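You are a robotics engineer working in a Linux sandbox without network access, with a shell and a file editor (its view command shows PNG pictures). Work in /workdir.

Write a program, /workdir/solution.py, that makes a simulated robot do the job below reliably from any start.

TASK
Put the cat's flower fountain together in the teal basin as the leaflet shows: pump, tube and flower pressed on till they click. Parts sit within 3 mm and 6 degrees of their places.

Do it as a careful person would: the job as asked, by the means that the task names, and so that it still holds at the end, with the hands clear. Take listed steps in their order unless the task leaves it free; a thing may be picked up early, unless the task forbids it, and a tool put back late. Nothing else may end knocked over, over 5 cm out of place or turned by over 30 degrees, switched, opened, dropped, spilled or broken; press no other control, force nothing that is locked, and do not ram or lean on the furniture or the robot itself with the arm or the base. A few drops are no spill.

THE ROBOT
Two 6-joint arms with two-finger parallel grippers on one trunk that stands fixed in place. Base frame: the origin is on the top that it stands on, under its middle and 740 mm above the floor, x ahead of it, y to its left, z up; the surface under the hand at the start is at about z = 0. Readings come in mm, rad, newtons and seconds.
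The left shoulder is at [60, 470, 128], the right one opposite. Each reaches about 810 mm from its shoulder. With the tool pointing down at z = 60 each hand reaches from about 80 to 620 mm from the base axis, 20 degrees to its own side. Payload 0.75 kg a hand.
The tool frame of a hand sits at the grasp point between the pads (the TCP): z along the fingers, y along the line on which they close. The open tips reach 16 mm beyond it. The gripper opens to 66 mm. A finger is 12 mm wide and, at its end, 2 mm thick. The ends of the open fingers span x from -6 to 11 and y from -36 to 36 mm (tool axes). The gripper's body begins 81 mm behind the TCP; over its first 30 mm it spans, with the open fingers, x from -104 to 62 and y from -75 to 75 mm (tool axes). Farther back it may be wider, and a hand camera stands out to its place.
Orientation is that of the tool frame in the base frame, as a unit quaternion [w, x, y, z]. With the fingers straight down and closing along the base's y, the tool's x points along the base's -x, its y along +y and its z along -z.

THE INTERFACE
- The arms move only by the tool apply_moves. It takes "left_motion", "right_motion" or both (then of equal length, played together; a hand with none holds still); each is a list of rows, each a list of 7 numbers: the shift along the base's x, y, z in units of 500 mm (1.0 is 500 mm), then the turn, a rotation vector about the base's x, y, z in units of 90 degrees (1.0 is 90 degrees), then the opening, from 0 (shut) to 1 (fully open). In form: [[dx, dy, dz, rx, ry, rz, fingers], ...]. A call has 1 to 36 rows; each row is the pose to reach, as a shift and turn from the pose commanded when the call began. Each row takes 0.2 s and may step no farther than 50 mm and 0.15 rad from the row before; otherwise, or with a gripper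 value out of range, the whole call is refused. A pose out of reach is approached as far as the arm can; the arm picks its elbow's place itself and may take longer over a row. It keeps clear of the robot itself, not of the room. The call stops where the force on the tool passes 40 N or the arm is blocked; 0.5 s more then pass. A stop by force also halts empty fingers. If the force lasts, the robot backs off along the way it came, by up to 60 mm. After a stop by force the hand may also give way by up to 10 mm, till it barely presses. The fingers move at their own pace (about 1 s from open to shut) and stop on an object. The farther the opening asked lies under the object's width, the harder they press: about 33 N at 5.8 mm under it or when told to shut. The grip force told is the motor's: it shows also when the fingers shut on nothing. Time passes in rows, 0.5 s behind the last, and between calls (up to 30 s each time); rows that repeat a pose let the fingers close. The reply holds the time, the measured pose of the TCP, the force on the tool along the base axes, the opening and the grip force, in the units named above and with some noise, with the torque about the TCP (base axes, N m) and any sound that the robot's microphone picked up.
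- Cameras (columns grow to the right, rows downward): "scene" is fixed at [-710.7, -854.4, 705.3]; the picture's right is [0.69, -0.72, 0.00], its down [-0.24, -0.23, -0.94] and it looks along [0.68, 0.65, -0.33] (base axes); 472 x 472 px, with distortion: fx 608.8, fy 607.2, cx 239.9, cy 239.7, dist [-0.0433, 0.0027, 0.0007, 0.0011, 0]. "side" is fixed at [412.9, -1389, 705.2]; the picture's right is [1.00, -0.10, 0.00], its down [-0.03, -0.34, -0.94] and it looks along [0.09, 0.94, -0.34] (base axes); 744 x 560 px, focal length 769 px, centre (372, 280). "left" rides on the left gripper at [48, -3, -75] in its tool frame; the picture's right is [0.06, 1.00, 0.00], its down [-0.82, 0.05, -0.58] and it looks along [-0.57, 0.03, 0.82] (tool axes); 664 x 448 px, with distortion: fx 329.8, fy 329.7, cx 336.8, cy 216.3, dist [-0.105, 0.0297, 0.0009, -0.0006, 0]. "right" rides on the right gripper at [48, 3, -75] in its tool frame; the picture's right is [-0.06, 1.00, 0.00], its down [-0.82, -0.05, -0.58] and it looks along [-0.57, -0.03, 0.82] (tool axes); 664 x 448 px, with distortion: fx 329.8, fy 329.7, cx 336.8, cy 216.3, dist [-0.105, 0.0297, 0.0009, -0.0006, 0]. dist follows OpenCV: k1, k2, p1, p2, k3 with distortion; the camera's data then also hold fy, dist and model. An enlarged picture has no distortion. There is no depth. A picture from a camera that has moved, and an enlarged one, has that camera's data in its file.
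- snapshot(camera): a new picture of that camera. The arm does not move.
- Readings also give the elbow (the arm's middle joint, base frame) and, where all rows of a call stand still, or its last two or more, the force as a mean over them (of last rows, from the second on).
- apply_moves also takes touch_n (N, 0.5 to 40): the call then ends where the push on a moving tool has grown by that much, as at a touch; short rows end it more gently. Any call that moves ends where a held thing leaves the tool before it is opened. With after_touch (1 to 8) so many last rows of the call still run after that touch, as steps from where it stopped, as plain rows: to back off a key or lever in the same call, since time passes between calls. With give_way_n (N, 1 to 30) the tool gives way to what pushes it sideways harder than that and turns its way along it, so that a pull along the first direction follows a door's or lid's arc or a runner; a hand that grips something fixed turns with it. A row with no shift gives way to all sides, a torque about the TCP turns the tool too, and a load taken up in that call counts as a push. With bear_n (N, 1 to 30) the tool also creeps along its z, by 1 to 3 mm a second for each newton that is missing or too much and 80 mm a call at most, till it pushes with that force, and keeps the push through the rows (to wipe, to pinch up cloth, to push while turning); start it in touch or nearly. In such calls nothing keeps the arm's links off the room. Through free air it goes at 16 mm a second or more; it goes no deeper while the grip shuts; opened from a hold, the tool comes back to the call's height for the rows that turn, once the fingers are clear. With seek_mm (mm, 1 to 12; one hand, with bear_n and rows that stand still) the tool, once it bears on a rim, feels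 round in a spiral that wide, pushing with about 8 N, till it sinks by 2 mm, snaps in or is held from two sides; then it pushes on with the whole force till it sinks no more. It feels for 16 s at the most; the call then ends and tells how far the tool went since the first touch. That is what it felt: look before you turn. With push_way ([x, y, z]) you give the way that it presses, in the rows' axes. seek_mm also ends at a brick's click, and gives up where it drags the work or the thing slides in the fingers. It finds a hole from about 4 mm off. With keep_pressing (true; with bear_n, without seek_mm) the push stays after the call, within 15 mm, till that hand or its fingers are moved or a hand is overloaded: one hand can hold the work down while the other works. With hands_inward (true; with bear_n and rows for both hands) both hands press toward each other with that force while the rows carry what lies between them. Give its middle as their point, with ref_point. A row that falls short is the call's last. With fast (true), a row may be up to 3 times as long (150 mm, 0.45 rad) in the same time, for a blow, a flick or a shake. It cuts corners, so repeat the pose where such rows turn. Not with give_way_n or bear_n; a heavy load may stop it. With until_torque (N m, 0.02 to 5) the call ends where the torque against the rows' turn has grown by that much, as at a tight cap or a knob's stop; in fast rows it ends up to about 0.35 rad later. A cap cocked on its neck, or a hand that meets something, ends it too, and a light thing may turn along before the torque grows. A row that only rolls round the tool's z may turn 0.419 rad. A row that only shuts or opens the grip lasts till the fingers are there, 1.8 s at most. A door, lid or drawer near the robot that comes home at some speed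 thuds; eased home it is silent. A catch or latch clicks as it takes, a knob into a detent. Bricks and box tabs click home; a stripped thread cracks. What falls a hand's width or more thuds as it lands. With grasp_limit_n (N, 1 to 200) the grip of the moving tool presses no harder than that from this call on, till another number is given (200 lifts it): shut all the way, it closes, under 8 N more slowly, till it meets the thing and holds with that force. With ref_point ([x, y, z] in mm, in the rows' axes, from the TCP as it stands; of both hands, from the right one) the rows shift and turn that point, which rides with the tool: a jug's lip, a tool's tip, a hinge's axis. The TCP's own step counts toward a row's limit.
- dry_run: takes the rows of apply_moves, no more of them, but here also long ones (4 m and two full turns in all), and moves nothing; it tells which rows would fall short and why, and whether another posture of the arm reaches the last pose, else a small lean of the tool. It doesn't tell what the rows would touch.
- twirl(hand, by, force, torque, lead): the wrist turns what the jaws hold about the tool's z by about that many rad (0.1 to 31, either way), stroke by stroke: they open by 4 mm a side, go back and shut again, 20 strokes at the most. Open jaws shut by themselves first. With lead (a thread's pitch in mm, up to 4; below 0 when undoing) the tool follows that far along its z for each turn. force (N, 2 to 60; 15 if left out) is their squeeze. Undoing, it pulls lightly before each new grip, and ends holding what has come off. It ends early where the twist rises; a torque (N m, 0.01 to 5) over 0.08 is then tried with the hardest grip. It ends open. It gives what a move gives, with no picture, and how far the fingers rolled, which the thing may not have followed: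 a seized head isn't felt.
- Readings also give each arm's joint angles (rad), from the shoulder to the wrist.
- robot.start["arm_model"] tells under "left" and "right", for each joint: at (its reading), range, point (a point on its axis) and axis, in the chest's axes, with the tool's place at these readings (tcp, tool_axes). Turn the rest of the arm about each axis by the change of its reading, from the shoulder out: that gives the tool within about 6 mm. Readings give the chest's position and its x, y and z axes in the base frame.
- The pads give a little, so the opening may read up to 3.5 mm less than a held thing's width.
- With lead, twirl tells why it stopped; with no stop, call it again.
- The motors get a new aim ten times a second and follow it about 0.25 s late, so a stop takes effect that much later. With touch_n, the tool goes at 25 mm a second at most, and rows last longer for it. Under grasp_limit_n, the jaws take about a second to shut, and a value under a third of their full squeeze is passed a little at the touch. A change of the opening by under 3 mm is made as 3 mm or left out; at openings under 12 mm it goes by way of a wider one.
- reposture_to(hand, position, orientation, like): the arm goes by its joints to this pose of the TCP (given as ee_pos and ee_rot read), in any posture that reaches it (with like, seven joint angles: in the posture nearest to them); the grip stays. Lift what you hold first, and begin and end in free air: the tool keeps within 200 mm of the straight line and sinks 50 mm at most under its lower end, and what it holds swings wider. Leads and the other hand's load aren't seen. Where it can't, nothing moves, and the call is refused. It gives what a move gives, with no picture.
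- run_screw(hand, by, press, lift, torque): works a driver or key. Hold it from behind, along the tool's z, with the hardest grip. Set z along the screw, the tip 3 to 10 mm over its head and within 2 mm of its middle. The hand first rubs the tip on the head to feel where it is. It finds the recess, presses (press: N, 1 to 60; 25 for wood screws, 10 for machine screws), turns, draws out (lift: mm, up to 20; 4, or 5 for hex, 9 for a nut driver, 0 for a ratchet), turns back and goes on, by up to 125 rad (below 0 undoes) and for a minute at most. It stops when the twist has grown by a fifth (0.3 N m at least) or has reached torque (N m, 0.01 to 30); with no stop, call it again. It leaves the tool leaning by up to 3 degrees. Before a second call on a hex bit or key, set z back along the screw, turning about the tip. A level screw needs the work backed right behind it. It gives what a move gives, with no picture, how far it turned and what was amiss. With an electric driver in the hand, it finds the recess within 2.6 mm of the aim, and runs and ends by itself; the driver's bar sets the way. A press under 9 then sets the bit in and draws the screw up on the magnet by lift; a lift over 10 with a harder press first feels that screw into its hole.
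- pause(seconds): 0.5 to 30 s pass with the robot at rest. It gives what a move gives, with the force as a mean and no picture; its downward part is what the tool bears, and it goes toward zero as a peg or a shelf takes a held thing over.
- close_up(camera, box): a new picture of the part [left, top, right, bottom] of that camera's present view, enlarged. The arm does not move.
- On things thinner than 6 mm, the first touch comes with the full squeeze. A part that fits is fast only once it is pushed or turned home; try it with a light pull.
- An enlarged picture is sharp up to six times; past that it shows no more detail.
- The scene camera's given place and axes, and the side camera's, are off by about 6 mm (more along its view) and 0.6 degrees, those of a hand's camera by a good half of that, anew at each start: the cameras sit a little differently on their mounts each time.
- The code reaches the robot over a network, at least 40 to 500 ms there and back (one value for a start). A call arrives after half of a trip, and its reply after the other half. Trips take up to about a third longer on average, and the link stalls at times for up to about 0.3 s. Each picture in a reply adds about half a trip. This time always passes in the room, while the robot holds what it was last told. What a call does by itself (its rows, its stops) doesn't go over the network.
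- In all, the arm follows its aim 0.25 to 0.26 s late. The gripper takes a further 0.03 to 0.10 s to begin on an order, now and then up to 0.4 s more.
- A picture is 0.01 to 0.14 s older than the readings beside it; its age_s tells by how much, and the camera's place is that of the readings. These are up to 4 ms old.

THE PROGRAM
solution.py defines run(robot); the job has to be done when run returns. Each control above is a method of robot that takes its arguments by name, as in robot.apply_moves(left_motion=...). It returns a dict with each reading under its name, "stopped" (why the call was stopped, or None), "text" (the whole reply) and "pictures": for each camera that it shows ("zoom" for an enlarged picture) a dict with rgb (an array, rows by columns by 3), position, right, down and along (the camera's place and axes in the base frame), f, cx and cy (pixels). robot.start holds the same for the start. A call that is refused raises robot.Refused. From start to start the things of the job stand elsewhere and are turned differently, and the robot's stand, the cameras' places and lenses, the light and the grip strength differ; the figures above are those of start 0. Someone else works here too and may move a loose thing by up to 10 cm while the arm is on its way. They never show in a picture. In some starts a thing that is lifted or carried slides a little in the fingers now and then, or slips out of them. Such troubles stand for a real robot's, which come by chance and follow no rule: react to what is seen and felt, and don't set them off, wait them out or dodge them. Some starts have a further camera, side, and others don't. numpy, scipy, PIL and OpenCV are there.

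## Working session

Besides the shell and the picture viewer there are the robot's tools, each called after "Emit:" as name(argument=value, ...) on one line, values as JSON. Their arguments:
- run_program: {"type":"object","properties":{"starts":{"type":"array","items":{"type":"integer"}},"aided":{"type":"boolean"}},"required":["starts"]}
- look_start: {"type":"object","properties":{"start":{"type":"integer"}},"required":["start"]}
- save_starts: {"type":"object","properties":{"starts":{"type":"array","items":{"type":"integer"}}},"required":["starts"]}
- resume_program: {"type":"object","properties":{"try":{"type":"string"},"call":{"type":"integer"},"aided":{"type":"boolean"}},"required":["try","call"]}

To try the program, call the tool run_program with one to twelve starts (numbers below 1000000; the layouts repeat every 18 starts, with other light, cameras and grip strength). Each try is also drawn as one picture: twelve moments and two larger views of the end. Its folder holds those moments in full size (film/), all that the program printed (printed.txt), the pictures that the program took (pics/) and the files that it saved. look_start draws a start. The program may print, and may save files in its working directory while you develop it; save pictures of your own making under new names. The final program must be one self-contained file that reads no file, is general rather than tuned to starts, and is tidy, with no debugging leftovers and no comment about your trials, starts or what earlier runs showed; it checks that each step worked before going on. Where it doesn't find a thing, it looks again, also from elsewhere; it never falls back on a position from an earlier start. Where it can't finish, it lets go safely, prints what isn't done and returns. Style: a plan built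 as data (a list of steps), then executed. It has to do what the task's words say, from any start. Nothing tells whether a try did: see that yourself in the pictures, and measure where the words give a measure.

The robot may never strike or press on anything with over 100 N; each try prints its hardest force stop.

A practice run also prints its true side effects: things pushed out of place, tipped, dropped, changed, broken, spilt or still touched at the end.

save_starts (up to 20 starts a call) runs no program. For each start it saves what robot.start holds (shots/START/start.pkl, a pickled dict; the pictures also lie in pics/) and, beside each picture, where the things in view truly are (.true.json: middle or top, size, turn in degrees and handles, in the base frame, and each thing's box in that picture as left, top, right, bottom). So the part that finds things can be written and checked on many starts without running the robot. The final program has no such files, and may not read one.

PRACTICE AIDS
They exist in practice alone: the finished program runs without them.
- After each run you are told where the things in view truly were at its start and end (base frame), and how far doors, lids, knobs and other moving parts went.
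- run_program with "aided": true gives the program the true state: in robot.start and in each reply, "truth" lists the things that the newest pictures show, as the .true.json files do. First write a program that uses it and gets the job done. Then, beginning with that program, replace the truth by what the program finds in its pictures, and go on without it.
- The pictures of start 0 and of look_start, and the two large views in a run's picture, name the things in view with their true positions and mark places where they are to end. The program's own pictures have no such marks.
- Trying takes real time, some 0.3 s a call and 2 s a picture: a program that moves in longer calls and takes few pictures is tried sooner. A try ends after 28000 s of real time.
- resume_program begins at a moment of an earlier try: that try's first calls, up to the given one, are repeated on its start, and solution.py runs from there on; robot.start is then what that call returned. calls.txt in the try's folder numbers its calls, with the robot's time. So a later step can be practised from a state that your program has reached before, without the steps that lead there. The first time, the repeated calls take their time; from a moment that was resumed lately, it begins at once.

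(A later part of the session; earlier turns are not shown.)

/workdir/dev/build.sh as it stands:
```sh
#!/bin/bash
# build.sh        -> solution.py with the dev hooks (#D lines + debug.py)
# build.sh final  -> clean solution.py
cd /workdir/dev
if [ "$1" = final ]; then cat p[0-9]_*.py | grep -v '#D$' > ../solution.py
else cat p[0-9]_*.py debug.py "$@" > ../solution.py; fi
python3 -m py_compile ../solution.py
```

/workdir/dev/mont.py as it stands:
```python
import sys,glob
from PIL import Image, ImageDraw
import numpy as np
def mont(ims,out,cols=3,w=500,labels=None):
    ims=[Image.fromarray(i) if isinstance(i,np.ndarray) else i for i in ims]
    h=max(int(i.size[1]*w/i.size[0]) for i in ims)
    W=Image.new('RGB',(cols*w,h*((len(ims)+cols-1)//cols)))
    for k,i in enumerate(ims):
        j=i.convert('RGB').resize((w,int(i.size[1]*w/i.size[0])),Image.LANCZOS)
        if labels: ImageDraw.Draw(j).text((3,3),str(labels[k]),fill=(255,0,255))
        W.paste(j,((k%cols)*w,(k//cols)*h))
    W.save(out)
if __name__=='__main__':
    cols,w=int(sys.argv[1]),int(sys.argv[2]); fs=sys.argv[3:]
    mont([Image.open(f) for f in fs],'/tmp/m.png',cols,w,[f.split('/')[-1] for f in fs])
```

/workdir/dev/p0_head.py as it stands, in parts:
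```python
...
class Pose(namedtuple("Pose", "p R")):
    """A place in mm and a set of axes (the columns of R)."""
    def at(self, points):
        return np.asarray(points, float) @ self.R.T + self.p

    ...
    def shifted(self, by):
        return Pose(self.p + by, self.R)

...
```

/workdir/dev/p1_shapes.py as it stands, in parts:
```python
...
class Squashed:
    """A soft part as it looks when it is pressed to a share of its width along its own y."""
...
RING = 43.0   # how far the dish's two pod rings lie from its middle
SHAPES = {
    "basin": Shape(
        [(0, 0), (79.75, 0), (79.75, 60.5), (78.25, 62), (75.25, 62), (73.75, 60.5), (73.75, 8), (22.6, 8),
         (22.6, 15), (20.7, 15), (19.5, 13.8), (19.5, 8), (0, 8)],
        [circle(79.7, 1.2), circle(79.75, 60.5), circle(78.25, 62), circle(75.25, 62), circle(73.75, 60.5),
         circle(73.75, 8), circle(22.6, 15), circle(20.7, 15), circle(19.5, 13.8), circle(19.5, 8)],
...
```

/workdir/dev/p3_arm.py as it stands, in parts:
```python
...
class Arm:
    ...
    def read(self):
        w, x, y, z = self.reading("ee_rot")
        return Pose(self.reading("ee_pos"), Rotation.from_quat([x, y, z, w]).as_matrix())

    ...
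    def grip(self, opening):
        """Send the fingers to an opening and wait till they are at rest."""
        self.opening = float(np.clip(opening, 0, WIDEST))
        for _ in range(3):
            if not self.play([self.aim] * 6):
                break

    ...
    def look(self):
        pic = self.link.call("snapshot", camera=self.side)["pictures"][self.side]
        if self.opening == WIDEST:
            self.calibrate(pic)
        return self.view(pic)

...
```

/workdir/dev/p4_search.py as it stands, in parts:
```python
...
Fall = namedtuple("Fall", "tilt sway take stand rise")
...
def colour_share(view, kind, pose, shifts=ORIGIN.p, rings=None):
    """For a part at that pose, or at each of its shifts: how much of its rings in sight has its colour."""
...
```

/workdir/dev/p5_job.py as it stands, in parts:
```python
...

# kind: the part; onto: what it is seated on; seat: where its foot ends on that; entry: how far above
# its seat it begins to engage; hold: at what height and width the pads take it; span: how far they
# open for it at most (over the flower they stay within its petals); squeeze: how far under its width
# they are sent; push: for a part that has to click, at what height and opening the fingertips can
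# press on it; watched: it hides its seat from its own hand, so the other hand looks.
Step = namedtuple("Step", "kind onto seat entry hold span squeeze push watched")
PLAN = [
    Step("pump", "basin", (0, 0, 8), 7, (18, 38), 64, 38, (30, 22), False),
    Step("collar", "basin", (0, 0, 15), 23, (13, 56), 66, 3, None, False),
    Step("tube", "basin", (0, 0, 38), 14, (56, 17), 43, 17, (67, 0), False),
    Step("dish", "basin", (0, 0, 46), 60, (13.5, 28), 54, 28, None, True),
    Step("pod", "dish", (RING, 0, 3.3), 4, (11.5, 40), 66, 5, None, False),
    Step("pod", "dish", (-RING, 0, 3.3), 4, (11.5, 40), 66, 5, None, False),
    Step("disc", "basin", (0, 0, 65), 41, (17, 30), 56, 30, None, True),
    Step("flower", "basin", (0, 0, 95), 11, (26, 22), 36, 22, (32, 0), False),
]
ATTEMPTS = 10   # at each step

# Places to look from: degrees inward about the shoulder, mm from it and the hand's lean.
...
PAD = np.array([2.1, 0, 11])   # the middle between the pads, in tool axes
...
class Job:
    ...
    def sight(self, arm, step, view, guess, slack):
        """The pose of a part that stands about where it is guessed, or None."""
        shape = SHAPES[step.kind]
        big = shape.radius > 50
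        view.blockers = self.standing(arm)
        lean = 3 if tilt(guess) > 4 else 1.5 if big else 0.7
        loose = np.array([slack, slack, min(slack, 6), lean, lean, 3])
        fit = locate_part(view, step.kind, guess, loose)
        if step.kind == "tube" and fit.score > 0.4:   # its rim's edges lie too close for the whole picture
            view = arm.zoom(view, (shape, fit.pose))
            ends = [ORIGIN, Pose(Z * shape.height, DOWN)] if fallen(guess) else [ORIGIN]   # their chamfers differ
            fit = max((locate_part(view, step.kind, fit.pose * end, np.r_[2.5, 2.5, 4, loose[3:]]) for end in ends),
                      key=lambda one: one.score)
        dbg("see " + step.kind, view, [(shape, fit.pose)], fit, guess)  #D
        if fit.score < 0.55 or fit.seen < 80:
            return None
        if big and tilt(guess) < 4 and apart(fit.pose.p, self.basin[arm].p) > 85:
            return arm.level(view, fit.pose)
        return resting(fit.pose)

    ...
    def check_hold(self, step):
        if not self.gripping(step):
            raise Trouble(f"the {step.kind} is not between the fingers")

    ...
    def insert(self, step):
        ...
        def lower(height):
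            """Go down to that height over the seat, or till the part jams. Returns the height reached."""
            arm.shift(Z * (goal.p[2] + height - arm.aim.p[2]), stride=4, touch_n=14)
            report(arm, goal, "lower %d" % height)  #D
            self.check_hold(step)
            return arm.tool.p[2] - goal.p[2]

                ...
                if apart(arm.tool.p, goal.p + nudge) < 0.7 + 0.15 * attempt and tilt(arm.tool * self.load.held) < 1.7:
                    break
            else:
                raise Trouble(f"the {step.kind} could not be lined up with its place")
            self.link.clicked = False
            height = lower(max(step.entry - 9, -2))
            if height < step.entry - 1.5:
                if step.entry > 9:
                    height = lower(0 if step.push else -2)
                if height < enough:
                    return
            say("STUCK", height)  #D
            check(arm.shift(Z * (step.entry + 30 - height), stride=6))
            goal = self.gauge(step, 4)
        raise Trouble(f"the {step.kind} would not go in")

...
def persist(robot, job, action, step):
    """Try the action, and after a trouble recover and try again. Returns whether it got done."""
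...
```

```bash
cd /workdir/dev; cat p0_head.py p1_shapes.py p4_search.py
```

```text
"""Assemble the cat's flower fountain with two arms, guided by the hand cameras."""
from collections import namedtuple

import cv2
import numpy as np
from scipy.spatial.transform import Rotation

X, Y, Z = np.eye(3)
DOWN = np.diag([-1.0, 1.0, -1.0])   # tool axes with the fingers straight down


# ---------------------------------------------------------------- geometry

def unit(v):
    return v / np.linalg.norm(v, axis=-1, keepdims=True)


def turn(rotvec):
    return Rotation.from_rotvec(rotvec).as_matrix()


def rotvec(matrix):
    return Rotation.from_matrix(matrix).as_rotvec()


def swing(a, b):
    """The shortest turn that takes direction a to direction b."""
    axis = np.cross(a, b)
    return turn(axis / max(np.linalg.norm(axis), 1e-12) * angle(a, b))


def angle(a, b):
    return np.arctan2(np.linalg.norm(np.cross(a, b)), a @ b)


def across(v, axis):
    """The part of v at right angles to the axis."""
    return v - (v @ axis) * axis


class Pose(namedtuple("Pose", "p R")):
    """A place in mm and a set of axes (the columns of R)."""

    def at(self, points):
        return np.asarray(points, float) @ self.R.T + self.p

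    def local(self, points):
        return (np.asarray(points, float) - self.p) @ self.R

    def __mul__(self, other):
        return Pose(self.at(other.p), self.R @ other.R)

    def inv(self):
        return Pose(-self.p @ self.R, self.R.T)

    def shifted(self, by):
        return Pose(self.p + by, self.R)

    @property
    def axis(self):
        return self.R[:, 2]


ORIGIN = Pose(np.zeros(3), np.eye(3))


# ---------------------------------------------------------------- the parts' shapes

def circle(radius, z, x=0.0, y=0.0, lobes=0.0):
    """Points round a level circle; with lobes, round eight petals that deep."""
    a = np.linspace(0, 2 * np.pi, int(20 * radius) + 1)
    r = radius - lobes * (1 - np.abs(np.cos(4 * a)))
    return np.c_[x + r * np.cos(a), y + r * np.sin(a), np.full(len(a), z)]


def line(a, b):
    return np.linspace(a, b, int(3 * np.linalg.norm(np.subtract(a, b))) + 2)


class Shape:
    """A turned part and the edges that show on it.

    section: its outline as (radius, height); circles: its edges round the axis, as rows of
    close points; walls: (radius, bottom, top) of its cylinders; marks: its other edges;
    repeat: how often these look the same in a full turn.
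    """

    def __init__(self, section, circles, walls, marks=(), repeat=0):
        self.section = np.array(section, float)
        self.curves, self.walls, self.repeat = [*circles, *marks], walls, repeat
        self.plain = Shape(section, circles, walls) if marks else self
        self.radius, self.height = self.section.max(axis=0)
        rim = np.vstack([line(a, b) for a, b in zip(section, section[1:])])
        self.skyline = np.array([(r, rim[np.abs(rim[:, 0] - r) < 1, 1].max())
                                 for r in np.linspace(rim[:, 0].min(), self.radius, 40)])

    def edges(self, eye, gap):
        """Points on the edges seen from the eye (own axes) and their tangents."""
        points, tangents = [np.zeros((0, 3))], [np.zeros((0, 3))]
        for curve in self.curves:
            stride = int(np.clip(gap * 3, 1, max(len(curve) // 6, 1)))
            pick = np.arange(stride // 2, len(curve) - 1, stride)
            points.append(curve[pick])
            tangents.append(unit(curve[pick + 1] - curve[np.maximum(pick - 1, 0)]))
        for r, z0, z1 in self.walls:
            away = np.hypot(eye[0], eye[1])
            n = max(2, int((z1 - z0) / gap * away / np.linalg.norm(eye))) if away > 1.2 * r else 0
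            z = z0 + (np.arange(n) + 0.5) * (z1 - z0) / max(n, 1)
            for side in (-1, 1):
                a = np.arctan2(eye[1], eye[0]) + side * np.arccos(min(1, r / max(away, 1e-6)))
                points.append(np.c_[np.full(n, r * np.cos(a)), np.full(n, r * np.sin(a)), z])
                tangents.append(np.tile(Z, (n, 1)))
        points, tangents = np.vstack(points), np.vstack(tangents)
        free = ~self.hides(points, eye, 2.5)
        return points[free], tangents[free]

    def hides(self, points, eye, skin=0.5):
        """Whether the part stands between each point and the eye (own axes)."""
        ray = eye - points
        reach = np.linalg.norm(ray, axis=1)
        ray = ray / reach[:, None]
        dd = ray[:, 0] ** 2 + ray[:, 1] ** 2
        pd = points[:, 0] * ray[:, 0] + points[:, 1] * ray[:, 1]
        pp = points[:, 0] ** 2 + points[:, 1] ** 2
        hit = np.zeros(len(points), bool)
        with np.errstate(divide="ignore", invalid="ignore"):
            for (r0, z0), (r1, z1) in zip(self.section, self.section[1:]):
                if z0 == z1:
                    t = (z0 - points[:, 2]) / ray[:, 2]
                    rr = pp + 2 * pd * t + dd * t * t
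                    hit |= (t > 0.2 * skin) & (t < reach) & ((rr - r0 * r0) * (rr - r1 * r1) <= 0)
                    continue
                slope = (r1 - r0) / (z1 - z0)
                u, v = r0 + slope * (points[:, 2] - z0), slope * ray[:, 2]
                a, b, c = dd - v * v, pd - u * v, pp - u * u
                root = np.sqrt(b * b - a * c)
                for t in ((-b - root) / a, (-b + root) / a):
                    z = points[:, 2] + t * ray[:, 2]
                    hit |= (t > 0.2 * skin) & (t < reach) & ((z - z0) * (z - z1) <= 0)
        return hit

    def gap(self, points):
        """How near the points (own axes) come to the part as they are lowered from above."""
        beside = np.hypot(points[:, 0], points[:, 1])[:, None] - self.skyline[:, 0]
        return np.hypot(beside, np.maximum(points[:, 2:] - self.skyline[:, 1], 0)).min()


class Squashed:
    """A soft part as it looks when it is pressed to a share of its width along its own y."""

    def __init__(self, shape, share):
        self.shape, self.scale = shape, np.array([1, share, 1])

    def edges(self, eye, gap):
        return [part * self.scale for part in self.shape.edges(eye / self.scale, gap)]

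    def hides(self, points, eye):
        return self.shape.hides(points / self.scale, eye / self.scale)


RING = 43.0   # how far the dish's two pod rings lie from its middle
SHAPES = {
    "basin": Shape(
        [(0, 0), (79.75, 0), (79.75, 60.5), (78.25, 62), (75.25, 62), (73.75, 60.5), (73.75, 8), (22.6, 8),
         (22.6, 15), (20.7, 15), (19.5, 13.8), (19.5, 8), (0, 8)],
        [circle(79.7, 1.2), circle(79.75, 60.5), circle(78.25, 62), circle(75.25, 62), circle(73.75, 60.5),
         circle(73.75, 8), circle(22.6, 15), circle(20.7, 15), circle(19.5, 13.8), circle(19.5, 8)],
        [(79.75, 0, 60.5)]),
    "pump": Shape(
        [(0, 0), (18.2, 0), (19, 0.8), (19, 28.5), (17.5, 30), (5, 30), (5, 42.5), (3.5, 44), (0, 44)],
        [circle(19, 0.8), circle(19, 28.5), circle(17.5, 30), circle(5, 42.5), circle(3.5, 44)],
        [(19, 0.8, 28.5), (5, 30, 42.5)]),
    "collar": Shape(
        [(21.2, 0), (28, 0), (28, 21.5), (27.5, 22), (21.2, 22), (19.7, 20.5), (19.7, 1.2), (21.2, 0)],
        [circle(28, 0.4), circle(27.8, 21.8), circle(21.2, 22), circle(19.7, 20.5), circle(19.7, 1.2)],
        [(28, 0, 21.5)]),
    "tube": Shape(
        [(6.4, 0), (8.1, 0), (8.5, 0.4), (8.5, 67), (7.5, 68), (6.4, 68), (5.4, 67), (5.2, 1.2), (6.4, 0)],
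        [circle(5.2, 1.2), circle(6.4, 0), circle(8.1, 0), circle(8.5, 0.4),
         circle(8.5, 67), circle(7.5, 68), circle(6.4, 68), circle(5.4, 67)],
        [(8.5, 0.4, 67)]),
    "dish": Shape(
        [(9.2, 0), (72, 0), (72, 16.4), (79.8, 16.4), (79.8, 18.8), (69.1, 18.8), (69.1, 3.3), (14, 3.3),
         (14, 20.1), (9.2, 20.1), (9.2, 0)],
        [circle(79.8, 18.8), circle(79.8, 16.4), circle(69.1, 18.8), circle(69.1, 3.3), circle(72, 0.6),
         circle(14, 3.3), circle(14, 20.1), circle(9.2, 20.1)],
        [(14, 3.3, 20.1), (72, 0.6, 16.4)],
        [circle(r, z, x) for x in (-RING, RING) for r, z in ((20.65, 6.4), (23.25, 7.3))], repeat=2),
    "ring": Shape([(20.65, 0), (23.25, 0), (23.25, 4), (21.6, 4), (20.65, 3.1), (20.65, 0)], [], []),
    "pod": Shape(
        [(0, 0), (19, 0), (20, 1), (20, 13), (19, 14), (0, 14)],
        [circle(20, 1), circle(20.1, 4), circle(20.1, 10), circle(20, 13), circle(19, 14)],
        [(20, 1, 13)]),
    "disc": Shape(
        [(9.2, 0), (79.8, 0), (79.8, 3.4), (78.6, 3.4), (78.6, 6), (15, 6), (15, 26), (9.2, 26), (9.2, 0)],
        [circle(79.8, 0.05), circle(79.8, 3.4), circle(78.6, 6), circle(15, 6), circle(15, 26), circle(9.2, 26)],
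        [(15, 6, 26)],
        [circle(2.55, 6.1, 61.95 * np.cos(a), 61.95 * np.sin(a)) for a in np.arange(24) * np.pi / 12], repeat=24),
    "flower": Shape(
        [(8.7, 0), (13, 0), (13, 15.7), (25, 15.7), (23, 17.8), (11, 17.8), (11, 27.8), (7, 32), (0, 32)],
        [circle(11, 17.8), circle(11, 27.8), circle(7.05, 32)],
        [(11, 17.8, 27.8)],
        [circle(29.3, 15.8, lobes=6.3), circle(28.3, 17.9, lobes=6.05)], repeat=8),
}

PEDESTAL = Shape([(0, 0), (100, 0), (100, 18), (55, 18), (55, 220), (0, 220)], [], [])   # an arm's, with its shoulder
TIP = np.array([2.5, 0.0, 16.0])   # the middle between the fingertips, in tool axes


class Fingers:
    """The two fingers as the hand's own camera sees them, at a given opening."""

    def __init__(self, width):
        outer, top, under = np.array([(7.4, 1.9, 16), (7.4, 0, 16), (-2.5, 0, 16)])
        back, belly = np.array([(0.198, 0.443, -1), (-0.359, 0.101, -1)])
        lines = [line(outer + back, outer + 36 * back), line(top - X, under + X),
                 line(under + 2 * belly, under + 40 * belly)]
        knuckle, root = outer + 40 * back, under + 75 * belly
        corners = [under, top, outer, knuckle, knuckle + (3, 20, 0), knuckle + (3, 90, 0), root + 110 * Y, root]
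        border = np.vstack([np.linspace(a, b, 12) for a, b in zip(corners, corners[1:] + corners[:1])])
        sides = [np.array([1, side, 1]) for side in (-1, 1)]
        self.curves = [(c + Y * width / 2) * side for side in sides for c in lines]
        self.borders = [(border + Y * width / 2) * side for side in sides]

    def edges(self, eye, gap):
        picks = [c[::2] for c in self.curves]
        return np.vstack(picks), np.vstack([np.tile(unit(c[1] - c[0]), (len(c), 1)) for c in picks])

    def cover(self, view, tool):
        """Mark the part of the picture that the fingers fill."""
        margin = int(4 + 2.0 * view.scale(tool.p))
        for border in self.borders:
            polygon = [np.clip(view.project(tool.at(border)), -20000, 20000).astype(np.int32)]
            cv2.fillPoly(view.covered, polygon, 1)
            cv2.polylines(view.covered, polygon, True, 1, margin)



# ---------------------------------------------------------------- finding things

class Stack:
    """Parts put together, as one shape in the basin's axes."""

    def __init__(self, parts):
        self.parts = [(SHAPES[kind], pose) for kind, pose in parts]
        self.radius = SHAPES["basin"].radius
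        self.height = max(pose.p[2] + shape.height for shape, pose in self.parts)

    def edges(self, eye, gap):
        found = []
        for i, (shape, pose) in enumerate(self.parts):
            own, tangents = shape.edges(pose.local(eye), gap)
            free = ~self.hides(pose.at(own), eye, 2.5, but=i)
            found.append((pose.at(own)[free], tangents[free] @ pose.R.T))
        return [np.concatenate(column) for column in zip(*found)]

    def hides(self, points, eye, skin=0.5, but=None):
        hit = np.zeros(len(points), bool)
        for i, (shape, pose) in enumerate(self.parts):
            if i != but:
                hit |= shape.hides(pose.local(points), pose.local(eye), skin)
        return hit


# Where a part shows its colour, as (radius, height), then that colour and its scatter. Hues are
# counted from the camera's tint and brightness from the picture's median.
COLOURS = {
    "basin": ([(77, 62), (60, 50)], (0.4, 0.07, -0.2), (0.26, 0.14, 0.9)),
    "pump": ([(12, 30), (16, 20)], (0.03, 0.1, -0.8), (0.09, 0.1, 0.6)),
    "collar": ([(24.5, 22)], (0.5, 0.52, -0.45), (0.3, 0.32, 0.75)),
    "tube": ([(4, 52), (4, 34), (4, 16)], (0.37, -0.56, -0.75), (0.26, 0.35, 0.9)),
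    "dish": ([(74.5, 18.3), (58, 8)], (0.03, 0.09, 0.28), (0.08, 0.08, 0.4)),
    "pod": ([(8, 14), (16, 14)], (0.02, 0.1, -0.78), (0.09, 0.1, 0.55)),
    "disc": ([(40, 6), (74, 6)], (0.03, 0.09, 0.05), (0.08, 0.08, 0.5)),
    "flower": ([(3, 32), (7, 30)], (-0.04, -0.64, 0.06), (0.16, 0.47, 0.5)),
}

# For a part that can fall over. tilt, sway: at which angle it then lies, and how far that varies;
# take, stand: how far the hand leans one way to take it and the other way to stand it up; rise: how
# far above its axis the pads take it.
Fall = namedtuple("Fall", "tilt sway take stand rise")
FALLEN = {
    "pump": Fall(90, 1.5, 25, 40, 0),
    "collar": Fall(90, 1.5, 15, 35, -3),
    "tube": Fall(90, 1.5, 35, 55, 3),
    "pod": Fall(90, 1.5, 15, 35, 0),
    "flower": Fall(52, 8, 10, 30, 2),
}


def lowest(shape, axes):
    """How far a part with these axes reaches below its foot."""
    return np.max(shape.section @ (np.hypot(*axes[:2, 2]), -axes[2, 2]))


def lying(kind):
    """The poses of a part that has fallen over in any direction, with its middle above the origin."""
    shape = SHAPES[kind]
    spins = np.arange(3) * 2 * np.pi / 3 / shape.repeat if shape.repeat else [0]
    turns = [turn(Z * a) @ turn(Y * np.radians(FALLEN[kind].tilt)) @ turn(Z * spin)
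             for a in np.arange(12) * np.pi / 6 for spin in spins]
    return [Pose(Z * lowest(shape, axes) - across(axes[:, 2], Z) * shape.height / 2, axes) for axes in turns]


def fallen(pose):
    return angle(pose.axis, Z) > 0.6


def locate_part(view, kind, guess, loose):
    """Locate a part. One that has fallen over is loose along and about the floor's axes."""
    if not fallen(guess):
        return locate(view, SHAPES[kind], guess, loose)
    middle, sway = Pose(guess.at(Z * SHAPES[kind].height / 2), turn(Z * heading(guess.axis))), FALLEN[kind].sway
    fit = locate(view, Stack([(kind, middle.inv() * guess)]), middle, np.r_[loose[:3], 1.5, sway, 8])
    return fit._replace(pose=fit.pose * middle.inv() * guess)


def colours(view):
    """Green over red, blue over green and brightness, as logarithms: for each pixel, and their medians."""
    if "colours" not in view.maps:
        red, green, blue = cv2.GaussianBlur(view.tone, (0, 0), 1.0).transpose(2, 0, 1) / 100
        seen = np.dstack([green - red, blue - green, (red + green + blue) / 3])
        view.maps["colours"] = seen, np.median(seen[view.covered == 0], axis=0)
    return view.maps["colours"]


def colour_share(view, kind, pose, shifts=ORIGIN.p, rings=None):
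    """For a part at that pose, or at each of its shifts: how much of its rings in sight has its colour."""
    own_rings, colour, scatter = COLOURS[kind]
    if kind not in view.maps:
        seen, median = colours(view)
        view.maps[kind] = np.exp(-0.5 * (((seen - np.r_[view.tint, median[2]] - colour) / scatter) ** 4).sum(axis=2))
    a = np.arange(12) * np.pi / 6
    spots = np.vstack([np.c_[r * np.cos(a), r * np.sin(a), np.full(12, z)] for r, z in rings or own_rings])
    pixels = view.project(shifts[..., None, :] + pose.at(spots))
    shown = view.shows(pixels)
    return (view.read(view.maps[kind], pixels) * shown).sum(-1) / np.maximum(shown.sum(-1), 0.5 * len(spots))


def find_turn(view, shape, fit, loose):
    """Turn a part that is fitted by its round edges till its marks agree as well."""
    if not shape.repeat:
        return fit
    poses = [fit.pose * Pose(np.zeros(3), turn(Z * a))
             for a in np.linspace(-np.pi, np.pi, 120 // shape.repeat + 6) / shape.repeat]
    scores = []
    for pose in poses:
        own, ways = template(view, shape, pose)
        scores.append(match(view, pose.at(own), ways, 2))
    return refine(view, shape, poses[np.argmax(scores)], np.r_[loose[:5], 3])


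def spot(view, kind, floor, allowed, lean, may_lie=False):
    """The likeliest places of a part that stands on that floor within some degrees of lean, as (trust, fit)."""
    shape, postures = SHAPES[kind], [ORIGIN] + (lying(kind) if may_lie else [])
    step = 2 + shape.radius / 10
    x, y = np.meshgrid(np.arange(40, 560, step), np.arange(-520, 520, step))
    feet = np.c_[x.ravel(), y.ravel(), np.full(x.size, floor)]
    feet = feet[allowed(feet) & (np.linalg.norm(feet - view.camera.p, axis=1) < 520)]
    feet = feet[(np.abs(view.project(feet) - view.size / 2) < 0.55 * view.size).all(axis=1)]
    if not len(feet):
        return []
    around = [(shape.radius + 16, shape.height / 2)]
    shares = np.array([colour_share(view, kind, posture, feet) *
                       (1 - 0.8 * colour_share(view, kind, posture, feet, around)) for posture in postures])
    loose = np.array([2 * step, 2 * step, 6, lean, lean, 0.1])
    found = []
    while len(found) < 3 and shares.max() > 0.25:
        near = np.linalg.norm(feet - feet[np.argmax(shares.max(axis=0))], axis=1) < shape.radius + 8
        fits = []
        for posture, share in zip(postures, shares[:, near]):
            if share.max() > 0.6 * shares.max():
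                guess = posture.shifted(np.average(feet[near], axis=0, weights=share ** 8))
                fits.append(locate_part(view, kind, guess, loose) if fallen(guess) else
                            find_turn(view, shape, locate(view, shape.plain, guess, loose), loose))
        shares[:, near] = 0
        found.append(max([(trust(view, kind, fit), fit) for fit in fits], key=lambda one: one[0]))
    return found


def trust(view, kind, fit):
    """How sure it is, from 0 to 1, that the fit has met that part."""
    shape = SHAPES[kind]
    in_sight = len(view.outline(shape, fit.pose)[0]) / max(len(view.outline(shape, fit.pose, anywhere=True)[0]), 1)
    colour = 1.5 * colour_share(view, kind, fit.pose) + (0 if fallen(fit.pose) else 0.25)
    return fit.score * min(1, colour) * min(1, in_sight / 0.6)
```

```bash
cd /workdir; python3 dev/mont.py 2 700 runs/045_start169/d002_hang.jpg runs/045_start169/d007_part.jpg runs/045_start169/d010_inspect.jpg runs/045_start169/d009_stack.jpg; ls runs/045_start169/pics | tail -20; cat runs/045_start169/calls.txt | tail -25 | cut -c1-200
```

```text
124_zoom.json
124_zoom.png
127_left.json
127_left.png
128_zoom.json
128_zoom.png
131_left.json
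131_left.png
137_left.json
137_left.png
140_left.json
140_left.png
143_left.json
143_left.png
145_left.json
145_left.png
149_left.json
149_left.png
150_zoom.json
150_zoom.png
100 143.7 s apply_moves
101 143.8 s snapshot
102 144.4 s close_up
103 145.3 s apply_moves
104 145.4 s snapshot
105 145.9 s close_up
106 148.8 s apply_moves
107 149.9 s apply_moves
108 150.0 s snapshot
109 152.7 s apply_moves
110 154.9 s apply_moves
111 157.1 s apply_moves
112 159.3 s apply_moves
113 159.4 s snapshot
114 162.3 s apply_moves
115 162.4 s snapshot
116 165.7 s apply_moves
117 166.7 s apply_moves
118 166.8 s snapshot
119 168.7 s apply_moves
120 168.8 s snapshot
121 170.9 s apply_moves
122 173.5 s apply_moves
123 173.6 s snapshot
124 174.1 s close_up
```

View /tmp/m.png

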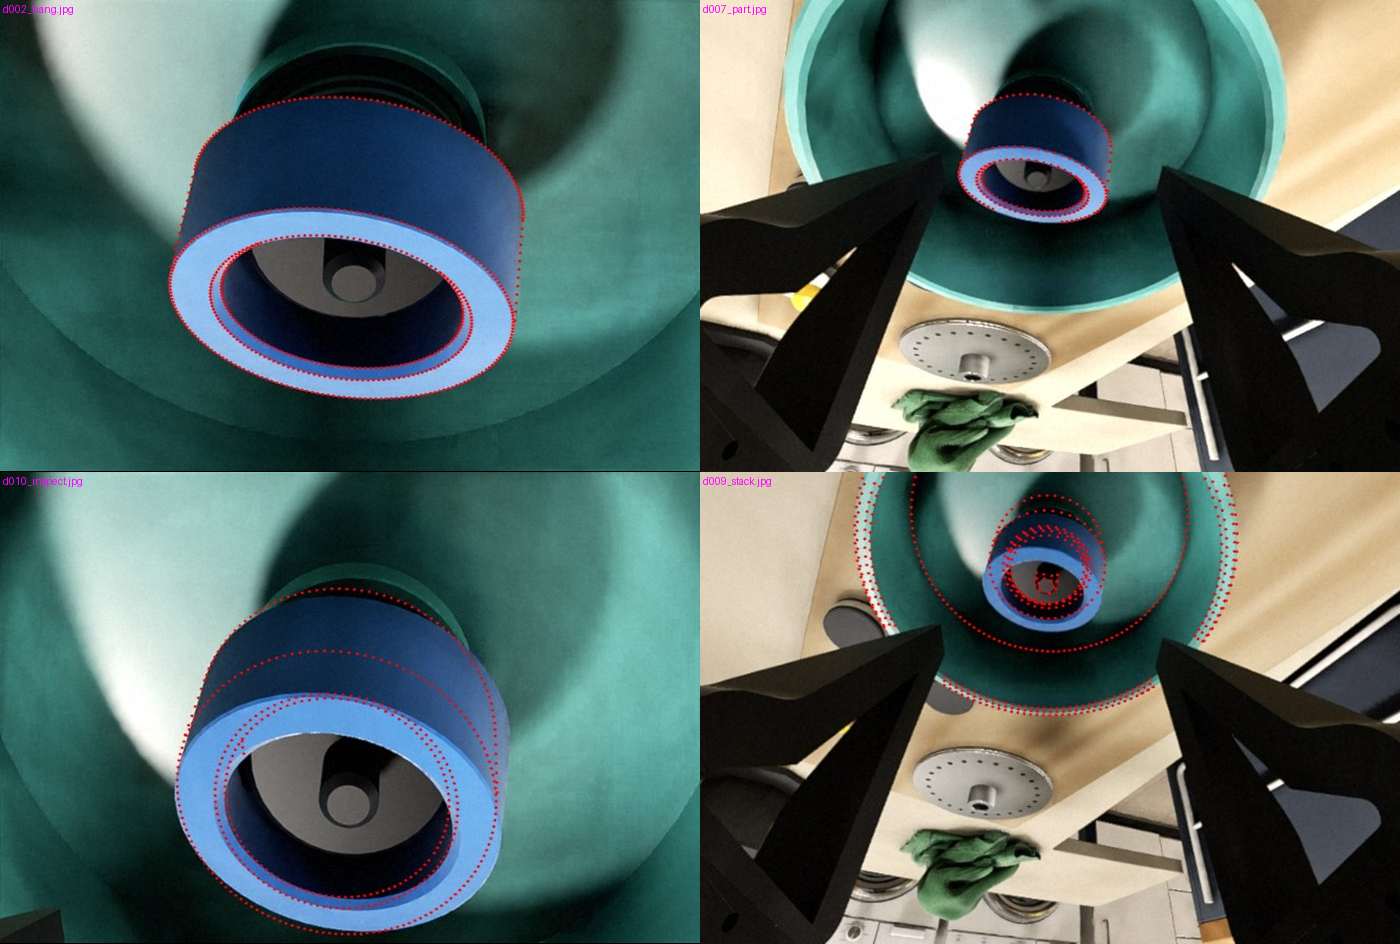

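```bash
cd /workdir/dev; for f in p1_shapes p3_arm p4_search p5_job; do cp $f.py old_${f}_045.txt; done; sed -n 296,309p p5_job.py; grep -n "hold\[\|\.squeeze\|Squashed\|\"collar\"" p*.py debug.py e_collar.py; cat e_collar.py; cat debug.py | head -120
```

```text
        if any(step.seat[:2]):   # beside the tube, which the fingers have to straddle
            off = half_turn(yaw - heading(seat.p - self.basin[arm].p))
            yaw, leans = yaw + np.clip(off, -0.38, 0.38) - off, (12, 16)
        highest = seat.p + Z * (step.entry + step.hold[0] + 45)
        return yaw, next((lean for lean in leans if arm.stretch(Pose(highest, facing(yaw, lean))) < 550), leans[-1])

    def ways(self, arm, step, part):
        """The ways to take a part, the best first."""
        openings = np.minimum([step.span, step.hold[1] + 14, step.hold[1] + 9], step.span)
        if not fallen(part):
            yaw, lean = self.placing_axes(arm, step)
            return [Way(turn(Z * (yaw + a)), lean, opening) for opening in openings for a in fan(90, 15)]
        outward, lean = arm.plane(part.p)[:, 0] @ unit(across(part.axis, Z)), FALLEN[step.kind].take
        ways = [Way(turn(part.axis * roll) @ turn(Z * heading(side * part.axis)), -side * lean, opening)
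p1_shapes.py:84:class Squashed:
p1_shapes.py:109:    "collar": Shape(
p4_search.py:34:    "collar": ([(24.5, 22)], (0.5, 0.52, -0.45), (0.3, 0.32, 0.75)),
p4_search.py:48:    "collar": Fall(90, 1.5, 15, 35, -3),
p5_job.py:13:    Step("collar", "basin", (0, 0, 15), 23, (13, 56), 66, 3, None, False),
p5_job.py:299:        highest = seat.p + Z * (step.entry + step.hold[0] + 45)
p5_job.py:304:        openings = np.minimum([step.span, step.hold[1] + 14, step.hold[1] + 9], step.span)
p5_job.py:319:        return Pose(part.at(Z * step.hold[0]) + way.frame[:, 2] * rise - axes @ PAD, axes)
p5_job.py:414:        arm.grip(step.hold[1] - step.squeeze)
p5_job.py:419:        self.load = Load(held.shifted(-Y * held.at(Z * step.hold[0])[1]), place, arm.tool.R)
p5_job.py:424:        return -(8 if step.kind == "collar" else 3.5) < self.arm.width - step.hold[1] < 2
p5_job.py:455:        if step.kind == "collar":
p5_job.py:456:            shape = Squashed(shape, min(arm.width / step.hold[1], 1))
p5_job.py:461:            held = Pose(held.at(Z * step.hold[0]), arm.tool.R.T @ part.R) * Pose(-Z * step.hold[0], np.eye(3))
p5_job.py:522:        self.arm.grip(max(step.hold[1] + 14, self.arm.width + 10))
p5_job.py:644:        soft = step.kind == "collar"   # the fingers stand the same with it and without it
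debug.py:88:    arm.grip(min(step.hold[1] + 5, WIDEST))


def assemble(robot):
    job = Job(robot)
    for step in [PLAN[0], PLAN[1]._replace(squeeze=5)]:
        if not persist(robot, job, job.do, step):
            break


# ---- dev only
import pickle, time, os
np.set_printoptions(suppress=True, linewidth=200, precision=1, floatmode="fixed")
_G = {"n": 0, "robot": None}


class Logged:
    def __init__(self, robot):
        self.robot, self.start, self.log, self.Refused = robot, robot.start, [], robot.Refused
        self.log.append(("start", {}, robot.start))
        self.truth = robot.start.get("truth")

    def __getattr__(self, name):
        def call(**kw):
            reply = getattr(self.robot, name)(**kw)
            self.log.append((name, kw, reply))
            if reply.get("truth"): self.truth = reply["truth"]
            for k in reply:
                if "sound" in k or "heard" in k: say("SOUND", k, reply[k])
            if reply.get("stopped"): say("STOPPED", reply["stopped"])
            return reply
        return call

    def save(self):
        pickle.dump(self.log, open("log.pkl", "wb"))


def watch(robot):
    _G["robot"] = Logged(robot)
    return _G["robot"]


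def say(*a):
    with open("log.txt", "a") as f:
        print("%3d" % (len(_G["robot"].log) - 1), *a, file=f)


def rel_truth(kind):
    T = _G["robot"].truth
    if not T: return ""
    b = [t for t in T if "basin" in t["name"]]
    return [(np.subtract(t["centre"], b[0]["centre"] if b else 0).tolist(), t["foot_top_z"], t.get("tilt")) for t in T if kind in t["name"] and "leaflet" not in t["name"] and "board" not in t["name"]]


def dbg(tag, view, items, fit, guess, extra=""):
    _G["n"] += 1
    say("  [%d] %s score %.2f seen %.0f moved %s turned %s" % (_G["n"], tag, fit.score, fit.seen, fit.pose.p - guess.p, np.degrees(rotvec(fit.pose.R @ guess.R.T))), extra)
    im = np.ascontiguousarray(view.rgb).copy()
    for shape, pose in items:
        for u, v in view.outline(shape, pose, gap=7)[1]:
            cv2.circle(im, (int(u * 8), int(v * 8)), 6, (255, 0, 0), -1, cv2.LINE_AA, 3)
    cv2.imwrite("d%03d_%s.jpg" % (_G["n"], tag.replace(" ", "_")), im[:, :, ::-1], [cv2.IMWRITE_JPEG_QUALITY, 88])


def report(arm, goal, tag):
    say(tag, (arm.tool.p - goal.p) @ arm.plane(goal.p), "tilt", np.degrees(rotvec(arm.tool.R @ goal.R.T)) @ arm.plane(goal.p), "F", arm.reading("contact_force") @ arm.plane(goal.p), "w", arm.width)


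DEV_SHORT = False
MISCHIEF = {}   # layout's basin (x, y) -> {kind: action}


def mischief(job, step, goal):
    """Dev only: rehearse a trouble on the way to the basin."""
    T = _G["robot"].start.get("truth") or []
    b = [t["centre"] for t in T if "basin" in t["name"]]
    todo = next((v for k, v in MISCHIEF.items() if b and np.hypot(b[0][0] - k[0], b[0][1] - k[1]) < 1.5), {})
    what = todo.pop(step.kind, None)
    if what is None: return
    arm = job.arm
    say("MISCHIEF", step.kind, what)
    if isinstance(what, tuple):   # the basin is believed to be elsewhere
        for a in job.arms: job.basin[a] = job.basin[a].shifted(np.array([*what, 0.0]))
        raise_ = goal.shifted(np.array([*what, 0.0]))
        goal.p[:] = raise_.p
        return
    hold = arm.opening
    if what < 0:   # during the lift, at that share of the height
        arm.shift(Z * (goal.p[2] + 15 - arm.tool.p[2]) * -what, stride=15)
    else:
        arm.shift(Z * (goal.p[2] + 15 - arm.tool.p[2]), stride=15)
        path = between(arm.aim, arm.raw(goal), 30)
        n = max(int(round(what * len(path))), 1)
        arm.play(path[:n])
        if what >= 1: arm.settle(job.gauge(step, 10).shifted(Z * (step.entry + 15)), tries=1)
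    arm.grip(min(step.hold[1] + 5, WIDEST))
    arm.grip(hold)
    arm.look()
    raise Trouble("rehearsed drop")
```

```bash
cd /workdir/dev; python3 - <<'P'
import re
s=open('p5_job.py').read()
def rep(a,b,cnt=1):
    global s
    assert s.count(a)==cnt,(a,s.count(a))
    s=s.replace(a,b)
a=s.index('# kind: the part; onto'); b=s.index('ATTEMPTS = 10')
s=s[:a]+'''# kind: the part; onto: what it is seated on; seat: where its foot ends on that; entry: how far above
# its seat it begins to engage; hold: at what height and width the pads take it; span: how far they
# open for it at most (over the flower they stay within its petals); squeeze: how far under its width
# they are sent; push: for a part that has to click, at what height and opening the fingertips can
# press on it; watched: it hides its seat from its own hand, so the other hand looks; wall: a soft
# ring is pinched by its wall, this far from its axis, so that it stays round.
Step = namedtuple("Step", "kind onto seat entry hold span squeeze push watched wall", defaults=(None, False, 0))
PLAN = [
    Step("pump", "basin", (0, 0, 8), 7, (18, 38), 64, 38, push=(30, 22)),
    Step("collar", "basin", (0, 0, 15), 23, (18, 8.3), 19, 8.3, wall=23.85),
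    Step("tube", "basin", (0, 0, 38), 14, (56, 17), 43, 17, push=(67, 0)),
    Step("dish", "basin", (0, 0, 46), 60, (13.5, 28), 54, 28, watched=True),
    Step("pod", "dish", (RING, 0, 3.3), 4, (11.5, 40), 66, 5),
    Step("pod", "dish", (-RING, 0, 3.3), 4, (11.5, 40), 66, 5),
    Step("disc", "basin", (0, 0, 65), 41, (17, 30), 56, 30, watched=True),
    Step("flower", "basin", (0, 0, 95), 11, (26, 22), 36, 22, push=(32, 0)),
]
'''+s[b:]
rep('Pose(part.at(Z * step.hold[0]) + way.frame[:, 2] * rise - axes @ PAD, axes)','Pose(part.at(Z * step.hold[0]) + way.frame @ (0, step.wall, rise) - axes @ PAD, axes)')
rep('held.shifted(-Y * held.at(Z * step.hold[0])[1])','held.shifted(-Y * held.at((0, step.wall, step.hold[0]))[1])')
rep('return -(8 if step.kind == "collar" else 3.5) < self.arm.width - step.hold[1] < 2','return -(6.5 if step.wall else 3.5) < self.arm.width - step.hold[1] < 2')
rep('''        shape = SHAPES[step.kind]
        self.check_hold(step)
        if step.kind == "collar":
            shape = Squashed(shape, min(arm.width / step.hold[1], 1))
''','''        shape = SHAPES[step.kind]
        self.check_hold(step)
''')
rep('height = lower(0 if step.push else -2)','height = lower(0 if step.push else 7 if step.wall else -2)   # the inner finger meets the pump')
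rep('self.arm.grip(max(step.hold[1] + 14, self.arm.width + 10))','self.arm.grip(max(min(step.hold[1] + 14, step.span), self.arm.width + 10))')
rep('''        soft = step.kind == "collar"   # the fingers stand the same with it and without it
        if soft and colour_share(arm.look(), step.kind, arm.tool * held) < 0.25:
            return
''','')
open('p5_job.py','w').write(s)
s=open('p1_shapes.py').read()
a=s.index('class Squashed:'); b=s.index('RING = 43.0')
s=s[:a]+s[b:]
open('p1_shapes.py','w').write(s)
s=open('p4_search.py').read()
rep('    "collar": Fall(90, 1.5, 15, 35, -3),\n','')
open('p4_search.py','w').write(s)
P
cat > e_collar.py <<'P'


def assemble(robot):
    job = Job(robot)
    for step in PLAN[:2]:
        if not persist(robot, job, job.do, step):
            break
P
./build.sh e_collar.py
```

```text
(no output)
```

Emit:
run_program(starts=[169,150,151,172], aided=true)

```text
start 169: the program ran to its end; ended at 650 s after 444 calls; force stops 0; side effects: cf foam is still touched; picture: runs/046_start169/film.png
truly, at the start (base frame, mm): fountain basin middle [267.0, 14.0, 39.0], turned -99.0 degrees; foam collar middle [298.0, 156.0, 19.0], turned -99.0 degrees; filter dish middle [411.0, 266.0, 18.0], turned -99.0 degrees; charcoal pod middle [174.0, -94.0, 15.0], turned -99.0 degrees; charcoal pod middle [248.0, -127.0, 15.0], turned -99.0 degrees; drinking disc middle [321.0, -271.0, 21.0], turned -99.0 degrees; fountain pump middle [214.0, 147.0, 30.0], turned -99.0 degrees; riser tube middle [237.0, 217.0, 42.0], turned -99.0 degrees; flower spout middle [170.0, -185.0, 24.0], turned -99.0 degrees; flower fountain board middle [309.0, 7.0, 12.0], turned -99.0 degrees; flower fountain leaflet middle [648.0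, 366.0, 133.0], turned -91.0 degrees
truly, at the end (base frame, mm): fountain basin middle [267.0, 14.0, 39.0], turned -99.0 degrees; foam collar middle [265.0, 15.0, 101.0], turned -83.0 degrees; filter dish middle [411.0, 266.0, 18.0], turned -99.0 degrees; charcoal pod middle [174.0, -94.0, 15.0], turned -99.0 degrees; charcoal pod middle [248.0, -127.0, 15.0], turned -99.0 degrees; drinking disc middle [321.0, -271.0, 21.0], turned -99.0 degrees; fountain pump middle [267.0, 14.0, 38.0], turned -99.0 degrees; riser tube middle [237.0, 217.0, 42.0], turned -99.0 degrees; flower spout middle [170.0, -185.0, 24.0], turned -99.0 degrees; flower fountain board middle [309.0, 7.0, 12.0], turned -99.0 degrees; green t-shirt middle [361.0, -502.0, 32.0], its own corners (two of the hem, then the upper outer ends) [[365.0, -581.0, 1.0], [357.0, -509.0, 1.0], [459.0, -453.0, 1.0], [284.0, -557.0, 1.0]], the middle of its top edge [383.0, -418.0, 5.0], 20% lying open
At the collar: the part is not seen where it should be
At the collar: the part is not seen where it should be
At the collar: the part is not seen where it should be
At the collar: the part is not seen where it should be
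At the collar: the part is not seen where it should be
At the collar: the part is not seen where it should be
At the collar: the part is not seen where it should be
At the collar: the part is not seen where it should be
At the collar: the part is not seen where it should be
At the collar: the part is not seen where it should be

start 150: the program ran to its end; ended at 742 s after 464 calls; force stops 0; side effects: cf foam is still touched; picture: runs/046_start150/film.png
truly, at the start (base frame, mm): fountain basin middle [226.0, 13.0, 39.0], turned -91.0 degrees; foam collar middle [235.0, 158.0, 19.0], turned -91.0 degrees; filter dish middle [329.0, 284.0, 18.0], turned -91.0 degrees; charcoal pod middle [151.0, -108.0, 15.0], turned -91.0 degrees; charcoal pod middle [229.0, -129.0, 15.0], turned -91.0 degrees; drinking disc middle [323.0, -260.0, 21.0], turned -91.0 degrees; fountain pump middle [153.0, 136.0, 30.0], turned -91.0 degrees; riser tube middle [165.0, 209.0, 42.0], turned -91.0 degrees; flower spout middle [161.0, -198.0, 24.0], turned -91.0 degrees; flower fountain board middle [268.0, 13.0, 12.0], turned -91.0 degrees; resin cartridge middle [372.0, -155.0, -142.0], turned -90.0 degrees; flower fountain leaflet middle [578.0, 410.0, 133.0], turned -88.0 degrees; filter base middle [316.0, 120.0, -141.0], turned -90.0 degrees; filter housing middle [368.0, 392.0, -110.0], turned -90.0 degrees; green t-shirt middle [311.0, -452.0, 32.0], its own corners (two of the hem, then the upper outer ends) [[315.0, -531.0, 1.0], [307.0, -459.0, 1.0], [409.0, -403.0, 1.0], [234.0, -507.0, 1.0]], the middle of its top edge [333.0, -368.0, 5.0], 20% lying open; water purifier board middle [260.0, 120.0, -168.0], turned -90.0 degrees
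truly, at the end (base frame, mm): fountain basin middle [226.0, 13.0, 39.0], turned -91.0 degrees; foam collar middle [226.0, 21.0, 97.0], turned -96.0 degrees; filter dish middle [329.0, 284.0, 18.0], turned -91.0 degrees; charcoal pod middle [151.0, -108.0, 15.0], turned -91.0 degrees; charcoal pod middle [229.0, -129.0, 15.0], turned -91.0 degrees; drinking disc middle [323.0, -260.0, 21.0], turned -91.0 degrees; fountain pump middle [226.0, 13.0, 38.0], turned -95.0 degrees; riser tube middle [165.0, 209.0, 42.0], turned -91.0 degrees; flower spout middle [161.0, -198.0, 24.0], turned -91.0 degrees; flower fountain board middle [268.0, 13.0, 12.0], turned -91.0 degrees; green t-shirt middle [311.0, -452.0, 32.0], its own corners (two of the hem, then the upper outer ends) [[315.0, -531.0, 1.0], [307.0, -459.0, 1.0], [409.0, -403.0, 1.0], [234.0, -507.0, 1.0]], the middle of its top edge [333.0, -368.0, 5.0], 20% lying open; filter base middle [316.0, 120.0, -141.0], turned -90.0 degrees; water purifier board middle [260.0, 120.0, -168.0], turned -90.0 degrees; resin cartridge middle [372.0, -155.0, -142.0], turned -90.0 degrees; brown carton left bottom flap middle [355.0, 20.0, -284.0], turned to 0.0 degrees (shut 90.0, open 0.0); brown carton front bottom flap middle [359.0, 55.0, -290.0], turned to 0.0 degrees (shut 90.0, open 0.0)
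truly, parts that move: brown carton back bottom flap turns from 90 (shut) to 0 (open) degrees: 0 at the start, 0 to 0 on the way, 0 at the end; brown carton left bottom flap turns from 90 (shut) to 0 (open) degrees: 0 at the start, 0 to 0 on the way, 0 at the end; brown carton front bottom flap turns from 90 (shut) to 0 (open) degrees: 0 at the start, 0 to 0 on the way, 0 at the end
At the collar: the part is not seen where it should be
At the collar: the part is not seen where it should be
At the collar: the part is not seen where it should be
At the collar: the part is not seen where it should be
At the collar: the part is not seen where it should be
At the collar: the part is not seen where it should be
At the collar: the part is not seen where it should be
At the collar: the part is not seen where it should be
At the collar: the part is not seen where it should be
At the collar: the part is not seen where it should be

start 151: the program ran to its end; ended at 780 s after 458 calls; force stops 0; side effects: cf foam is still touched; picture: runs/046_start151/film.png
truly, at the start (base frame, mm): fountain basin middle [267.0, 14.0, 39.0], turned -99.0 degrees; foam collar middle [298.0, 156.0, 19.0], turned -99.0 degrees; filter dish middle [411.0, 266.0, 18.0], turned -99.0 degrees; charcoal pod middle [174.0, -94.0, 15.0], turned -99.0 degrees; charcoal pod middle [248.0, -127.0, 15.0], turned -99.0 degrees; drinking disc middle [321.0, -271.0, 21.0], turned -99.0 degrees; fountain pump middle [214.0, 147.0, 30.0], turned -99.0 degrees; riser tube middle [237.0, 217.0, 42.0], turned -99.0 degrees; flower spout middle [170.0, -185.0, 24.0], turned -99.0 degrees; flower fountain board middle [309.0, 7.0, 12.0], turned -99.0 degrees; water purifier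 board middle [310.0, 70.0, -168.0], turned -90.0 degrees; flower fountain leaflet middle [648.0, 366.0, 133.0], turned -91.0 degrees
truly, at the end (base frame, mm): fountain basin middle [267.0, 14.0, 39.0], turned -99.0 degrees; foam collar middle [267.0, 11.0, 104.0], turned -65.0 degrees; filter dish middle [411.0, 266.0, 18.0], turned -99.0 degrees; charcoal pod middle [174.0, -94.0, 15.0], turned -99.0 degrees; charcoal pod middle [248.0, -127.0, 15.0], turned -99.0 degrees; drinking disc middle [321.0, -271.0, 21.0], turned -99.0 degrees; fountain pump middle [267.0, 14.0, 38.0], turned -99.0 degrees; riser tube middle [237.0, 217.0, 42.0], turned -99.0 degrees; flower spout middle [170.0, -185.0, 24.0], turned -99.0 degrees; flower fountain board middle [309.0, 7.0, 12.0], turned -99.0 degrees; green t-shirt middle [361.0, -502.0, 32.0], its own corners (two of the hem, then the upper outer ends) [[365.0, -581.0, 1.0], [357.0, -509.0, 1.0], [459.0, -453.0, 1.0], [284.0, -557.0, 1.0]], the middle of its top edge [383.0, -418.0, 5.0], 20% lying open; water purifier board middle [310.0, 70.0, -168.0], turned -90.0 degrees; packing board middle [310.0, 70.0, -296.0], turned 90.0 degrees
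At the collar: the part is not seen where it should be
At the collar: the part is not seen where it should be
At the collar: the part is not seen where it should be
At the collar: the part is not seen where it should be
At the collar: the part is not seen where it should be
At the collar: the part is not seen where it should be
At the collar: the part is not seen where it should be
At the collar: the part is not seen where it should be
At the collar: the part is not seen where it should be
At the collar: the part is not seen where it should be

start 172: the program ran to its end; ended at 595 s after 414 calls; force stops 0; side effects: cf foam is still touched; picture: runs/046_start172/film.png
truly, at the start (base frame, mm): fountain basin middle [251.0, 9.0, 39.0], turned -84.0 degrees; foam collar middle [244.0, 154.0, 19.0], turned -84.0 degrees; filter dish middle [325.0, 289.0, 18.0], turned -84.0 degrees; charcoal pod middle [190.0, -120.0, 15.0], turned -84.0 degrees; charcoal pod middle [269.0, -132.0, 15.0], turned -84.0 degrees; drinking disc middle [377.0, -252.0, 21.0], turned -84.0 degrees; fountain pump middle [166.0, 123.0, 30.0], turned -84.0 degrees; riser tube middle [170.0, 197.0, 42.0], turned -84.0 degrees; flower spout middle [209.0, -208.0, 24.0], turned -84.0 degrees; flower fountain board middle [293.0, 13.0, 12.0], turned -84.0 degrees; green t-shirt middle [361.0, -502.0, 32.0], its own corners (two of the hem, then the upper outer ends) [[365.0, -581.0, 1.0], [357.0, -509.0, 1.0], [459.0, -453.0, 1.0], [284.0, -557.0, 1.0]], the middle of its top edge [383.0, -418.0, 5.0], 20% lying open; flower fountain leaflet middle [630.0, 361.0, 133.0], turned -85.0 degrees
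truly, at the end (base frame, mm): fountain basin middle [251.0, 9.0, 39.0], turned -84.0 degrees; foam collar middle [241.0, 8.0, 101.0], turned -96.0 degrees; filter dish middle [325.0, 289.0, 18.0], turned -84.0 degrees; charcoal pod middle [190.0, -120.0, 15.0], turned -84.0 degrees; charcoal pod middle [269.0, -132.0, 15.0], turned -84.0 degrees; drinking disc middle [377.0, -252.0, 21.0], turned -84.0 degrees; fountain pump middle [251.0, 9.0, 38.0], turned -85.0 degrees; riser tube middle [170.0, 197.0, 42.0], turned -84.0 degrees; flower spout middle [209.0, -208.0, 24.0], turned -84.0 degrees; flower fountain board middle [293.0, 13.0, 12.0], turned -84.0 degrees; green t-shirt middle [361.0, -502.0, 32.0], its own corners (two of the hem, then the upper outer ends) [[365.0, -581.0, 1.0], [357.0, -509.0, 1.0], [459.0, -453.0, 1.0], [284.0, -557.0, 1.0]], the middle of its top edge [383.0, -418.0, 5.0], 20% lying open
At the collar: the collar is no longer where it was
At the collar: the collar is no longer where it was
At the collar: the part is not seen where it should be
At the collar: the part is not seen where it should be
At the collar: the part is not seen where it should be
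At the collar: the part is not seen where it should be
At the collar: the part is not seen where it should be
At the collar: the part is not seen where it should be
At the collar: the part is not seen where it should be
At the collar: the part is not seen where it should be
```

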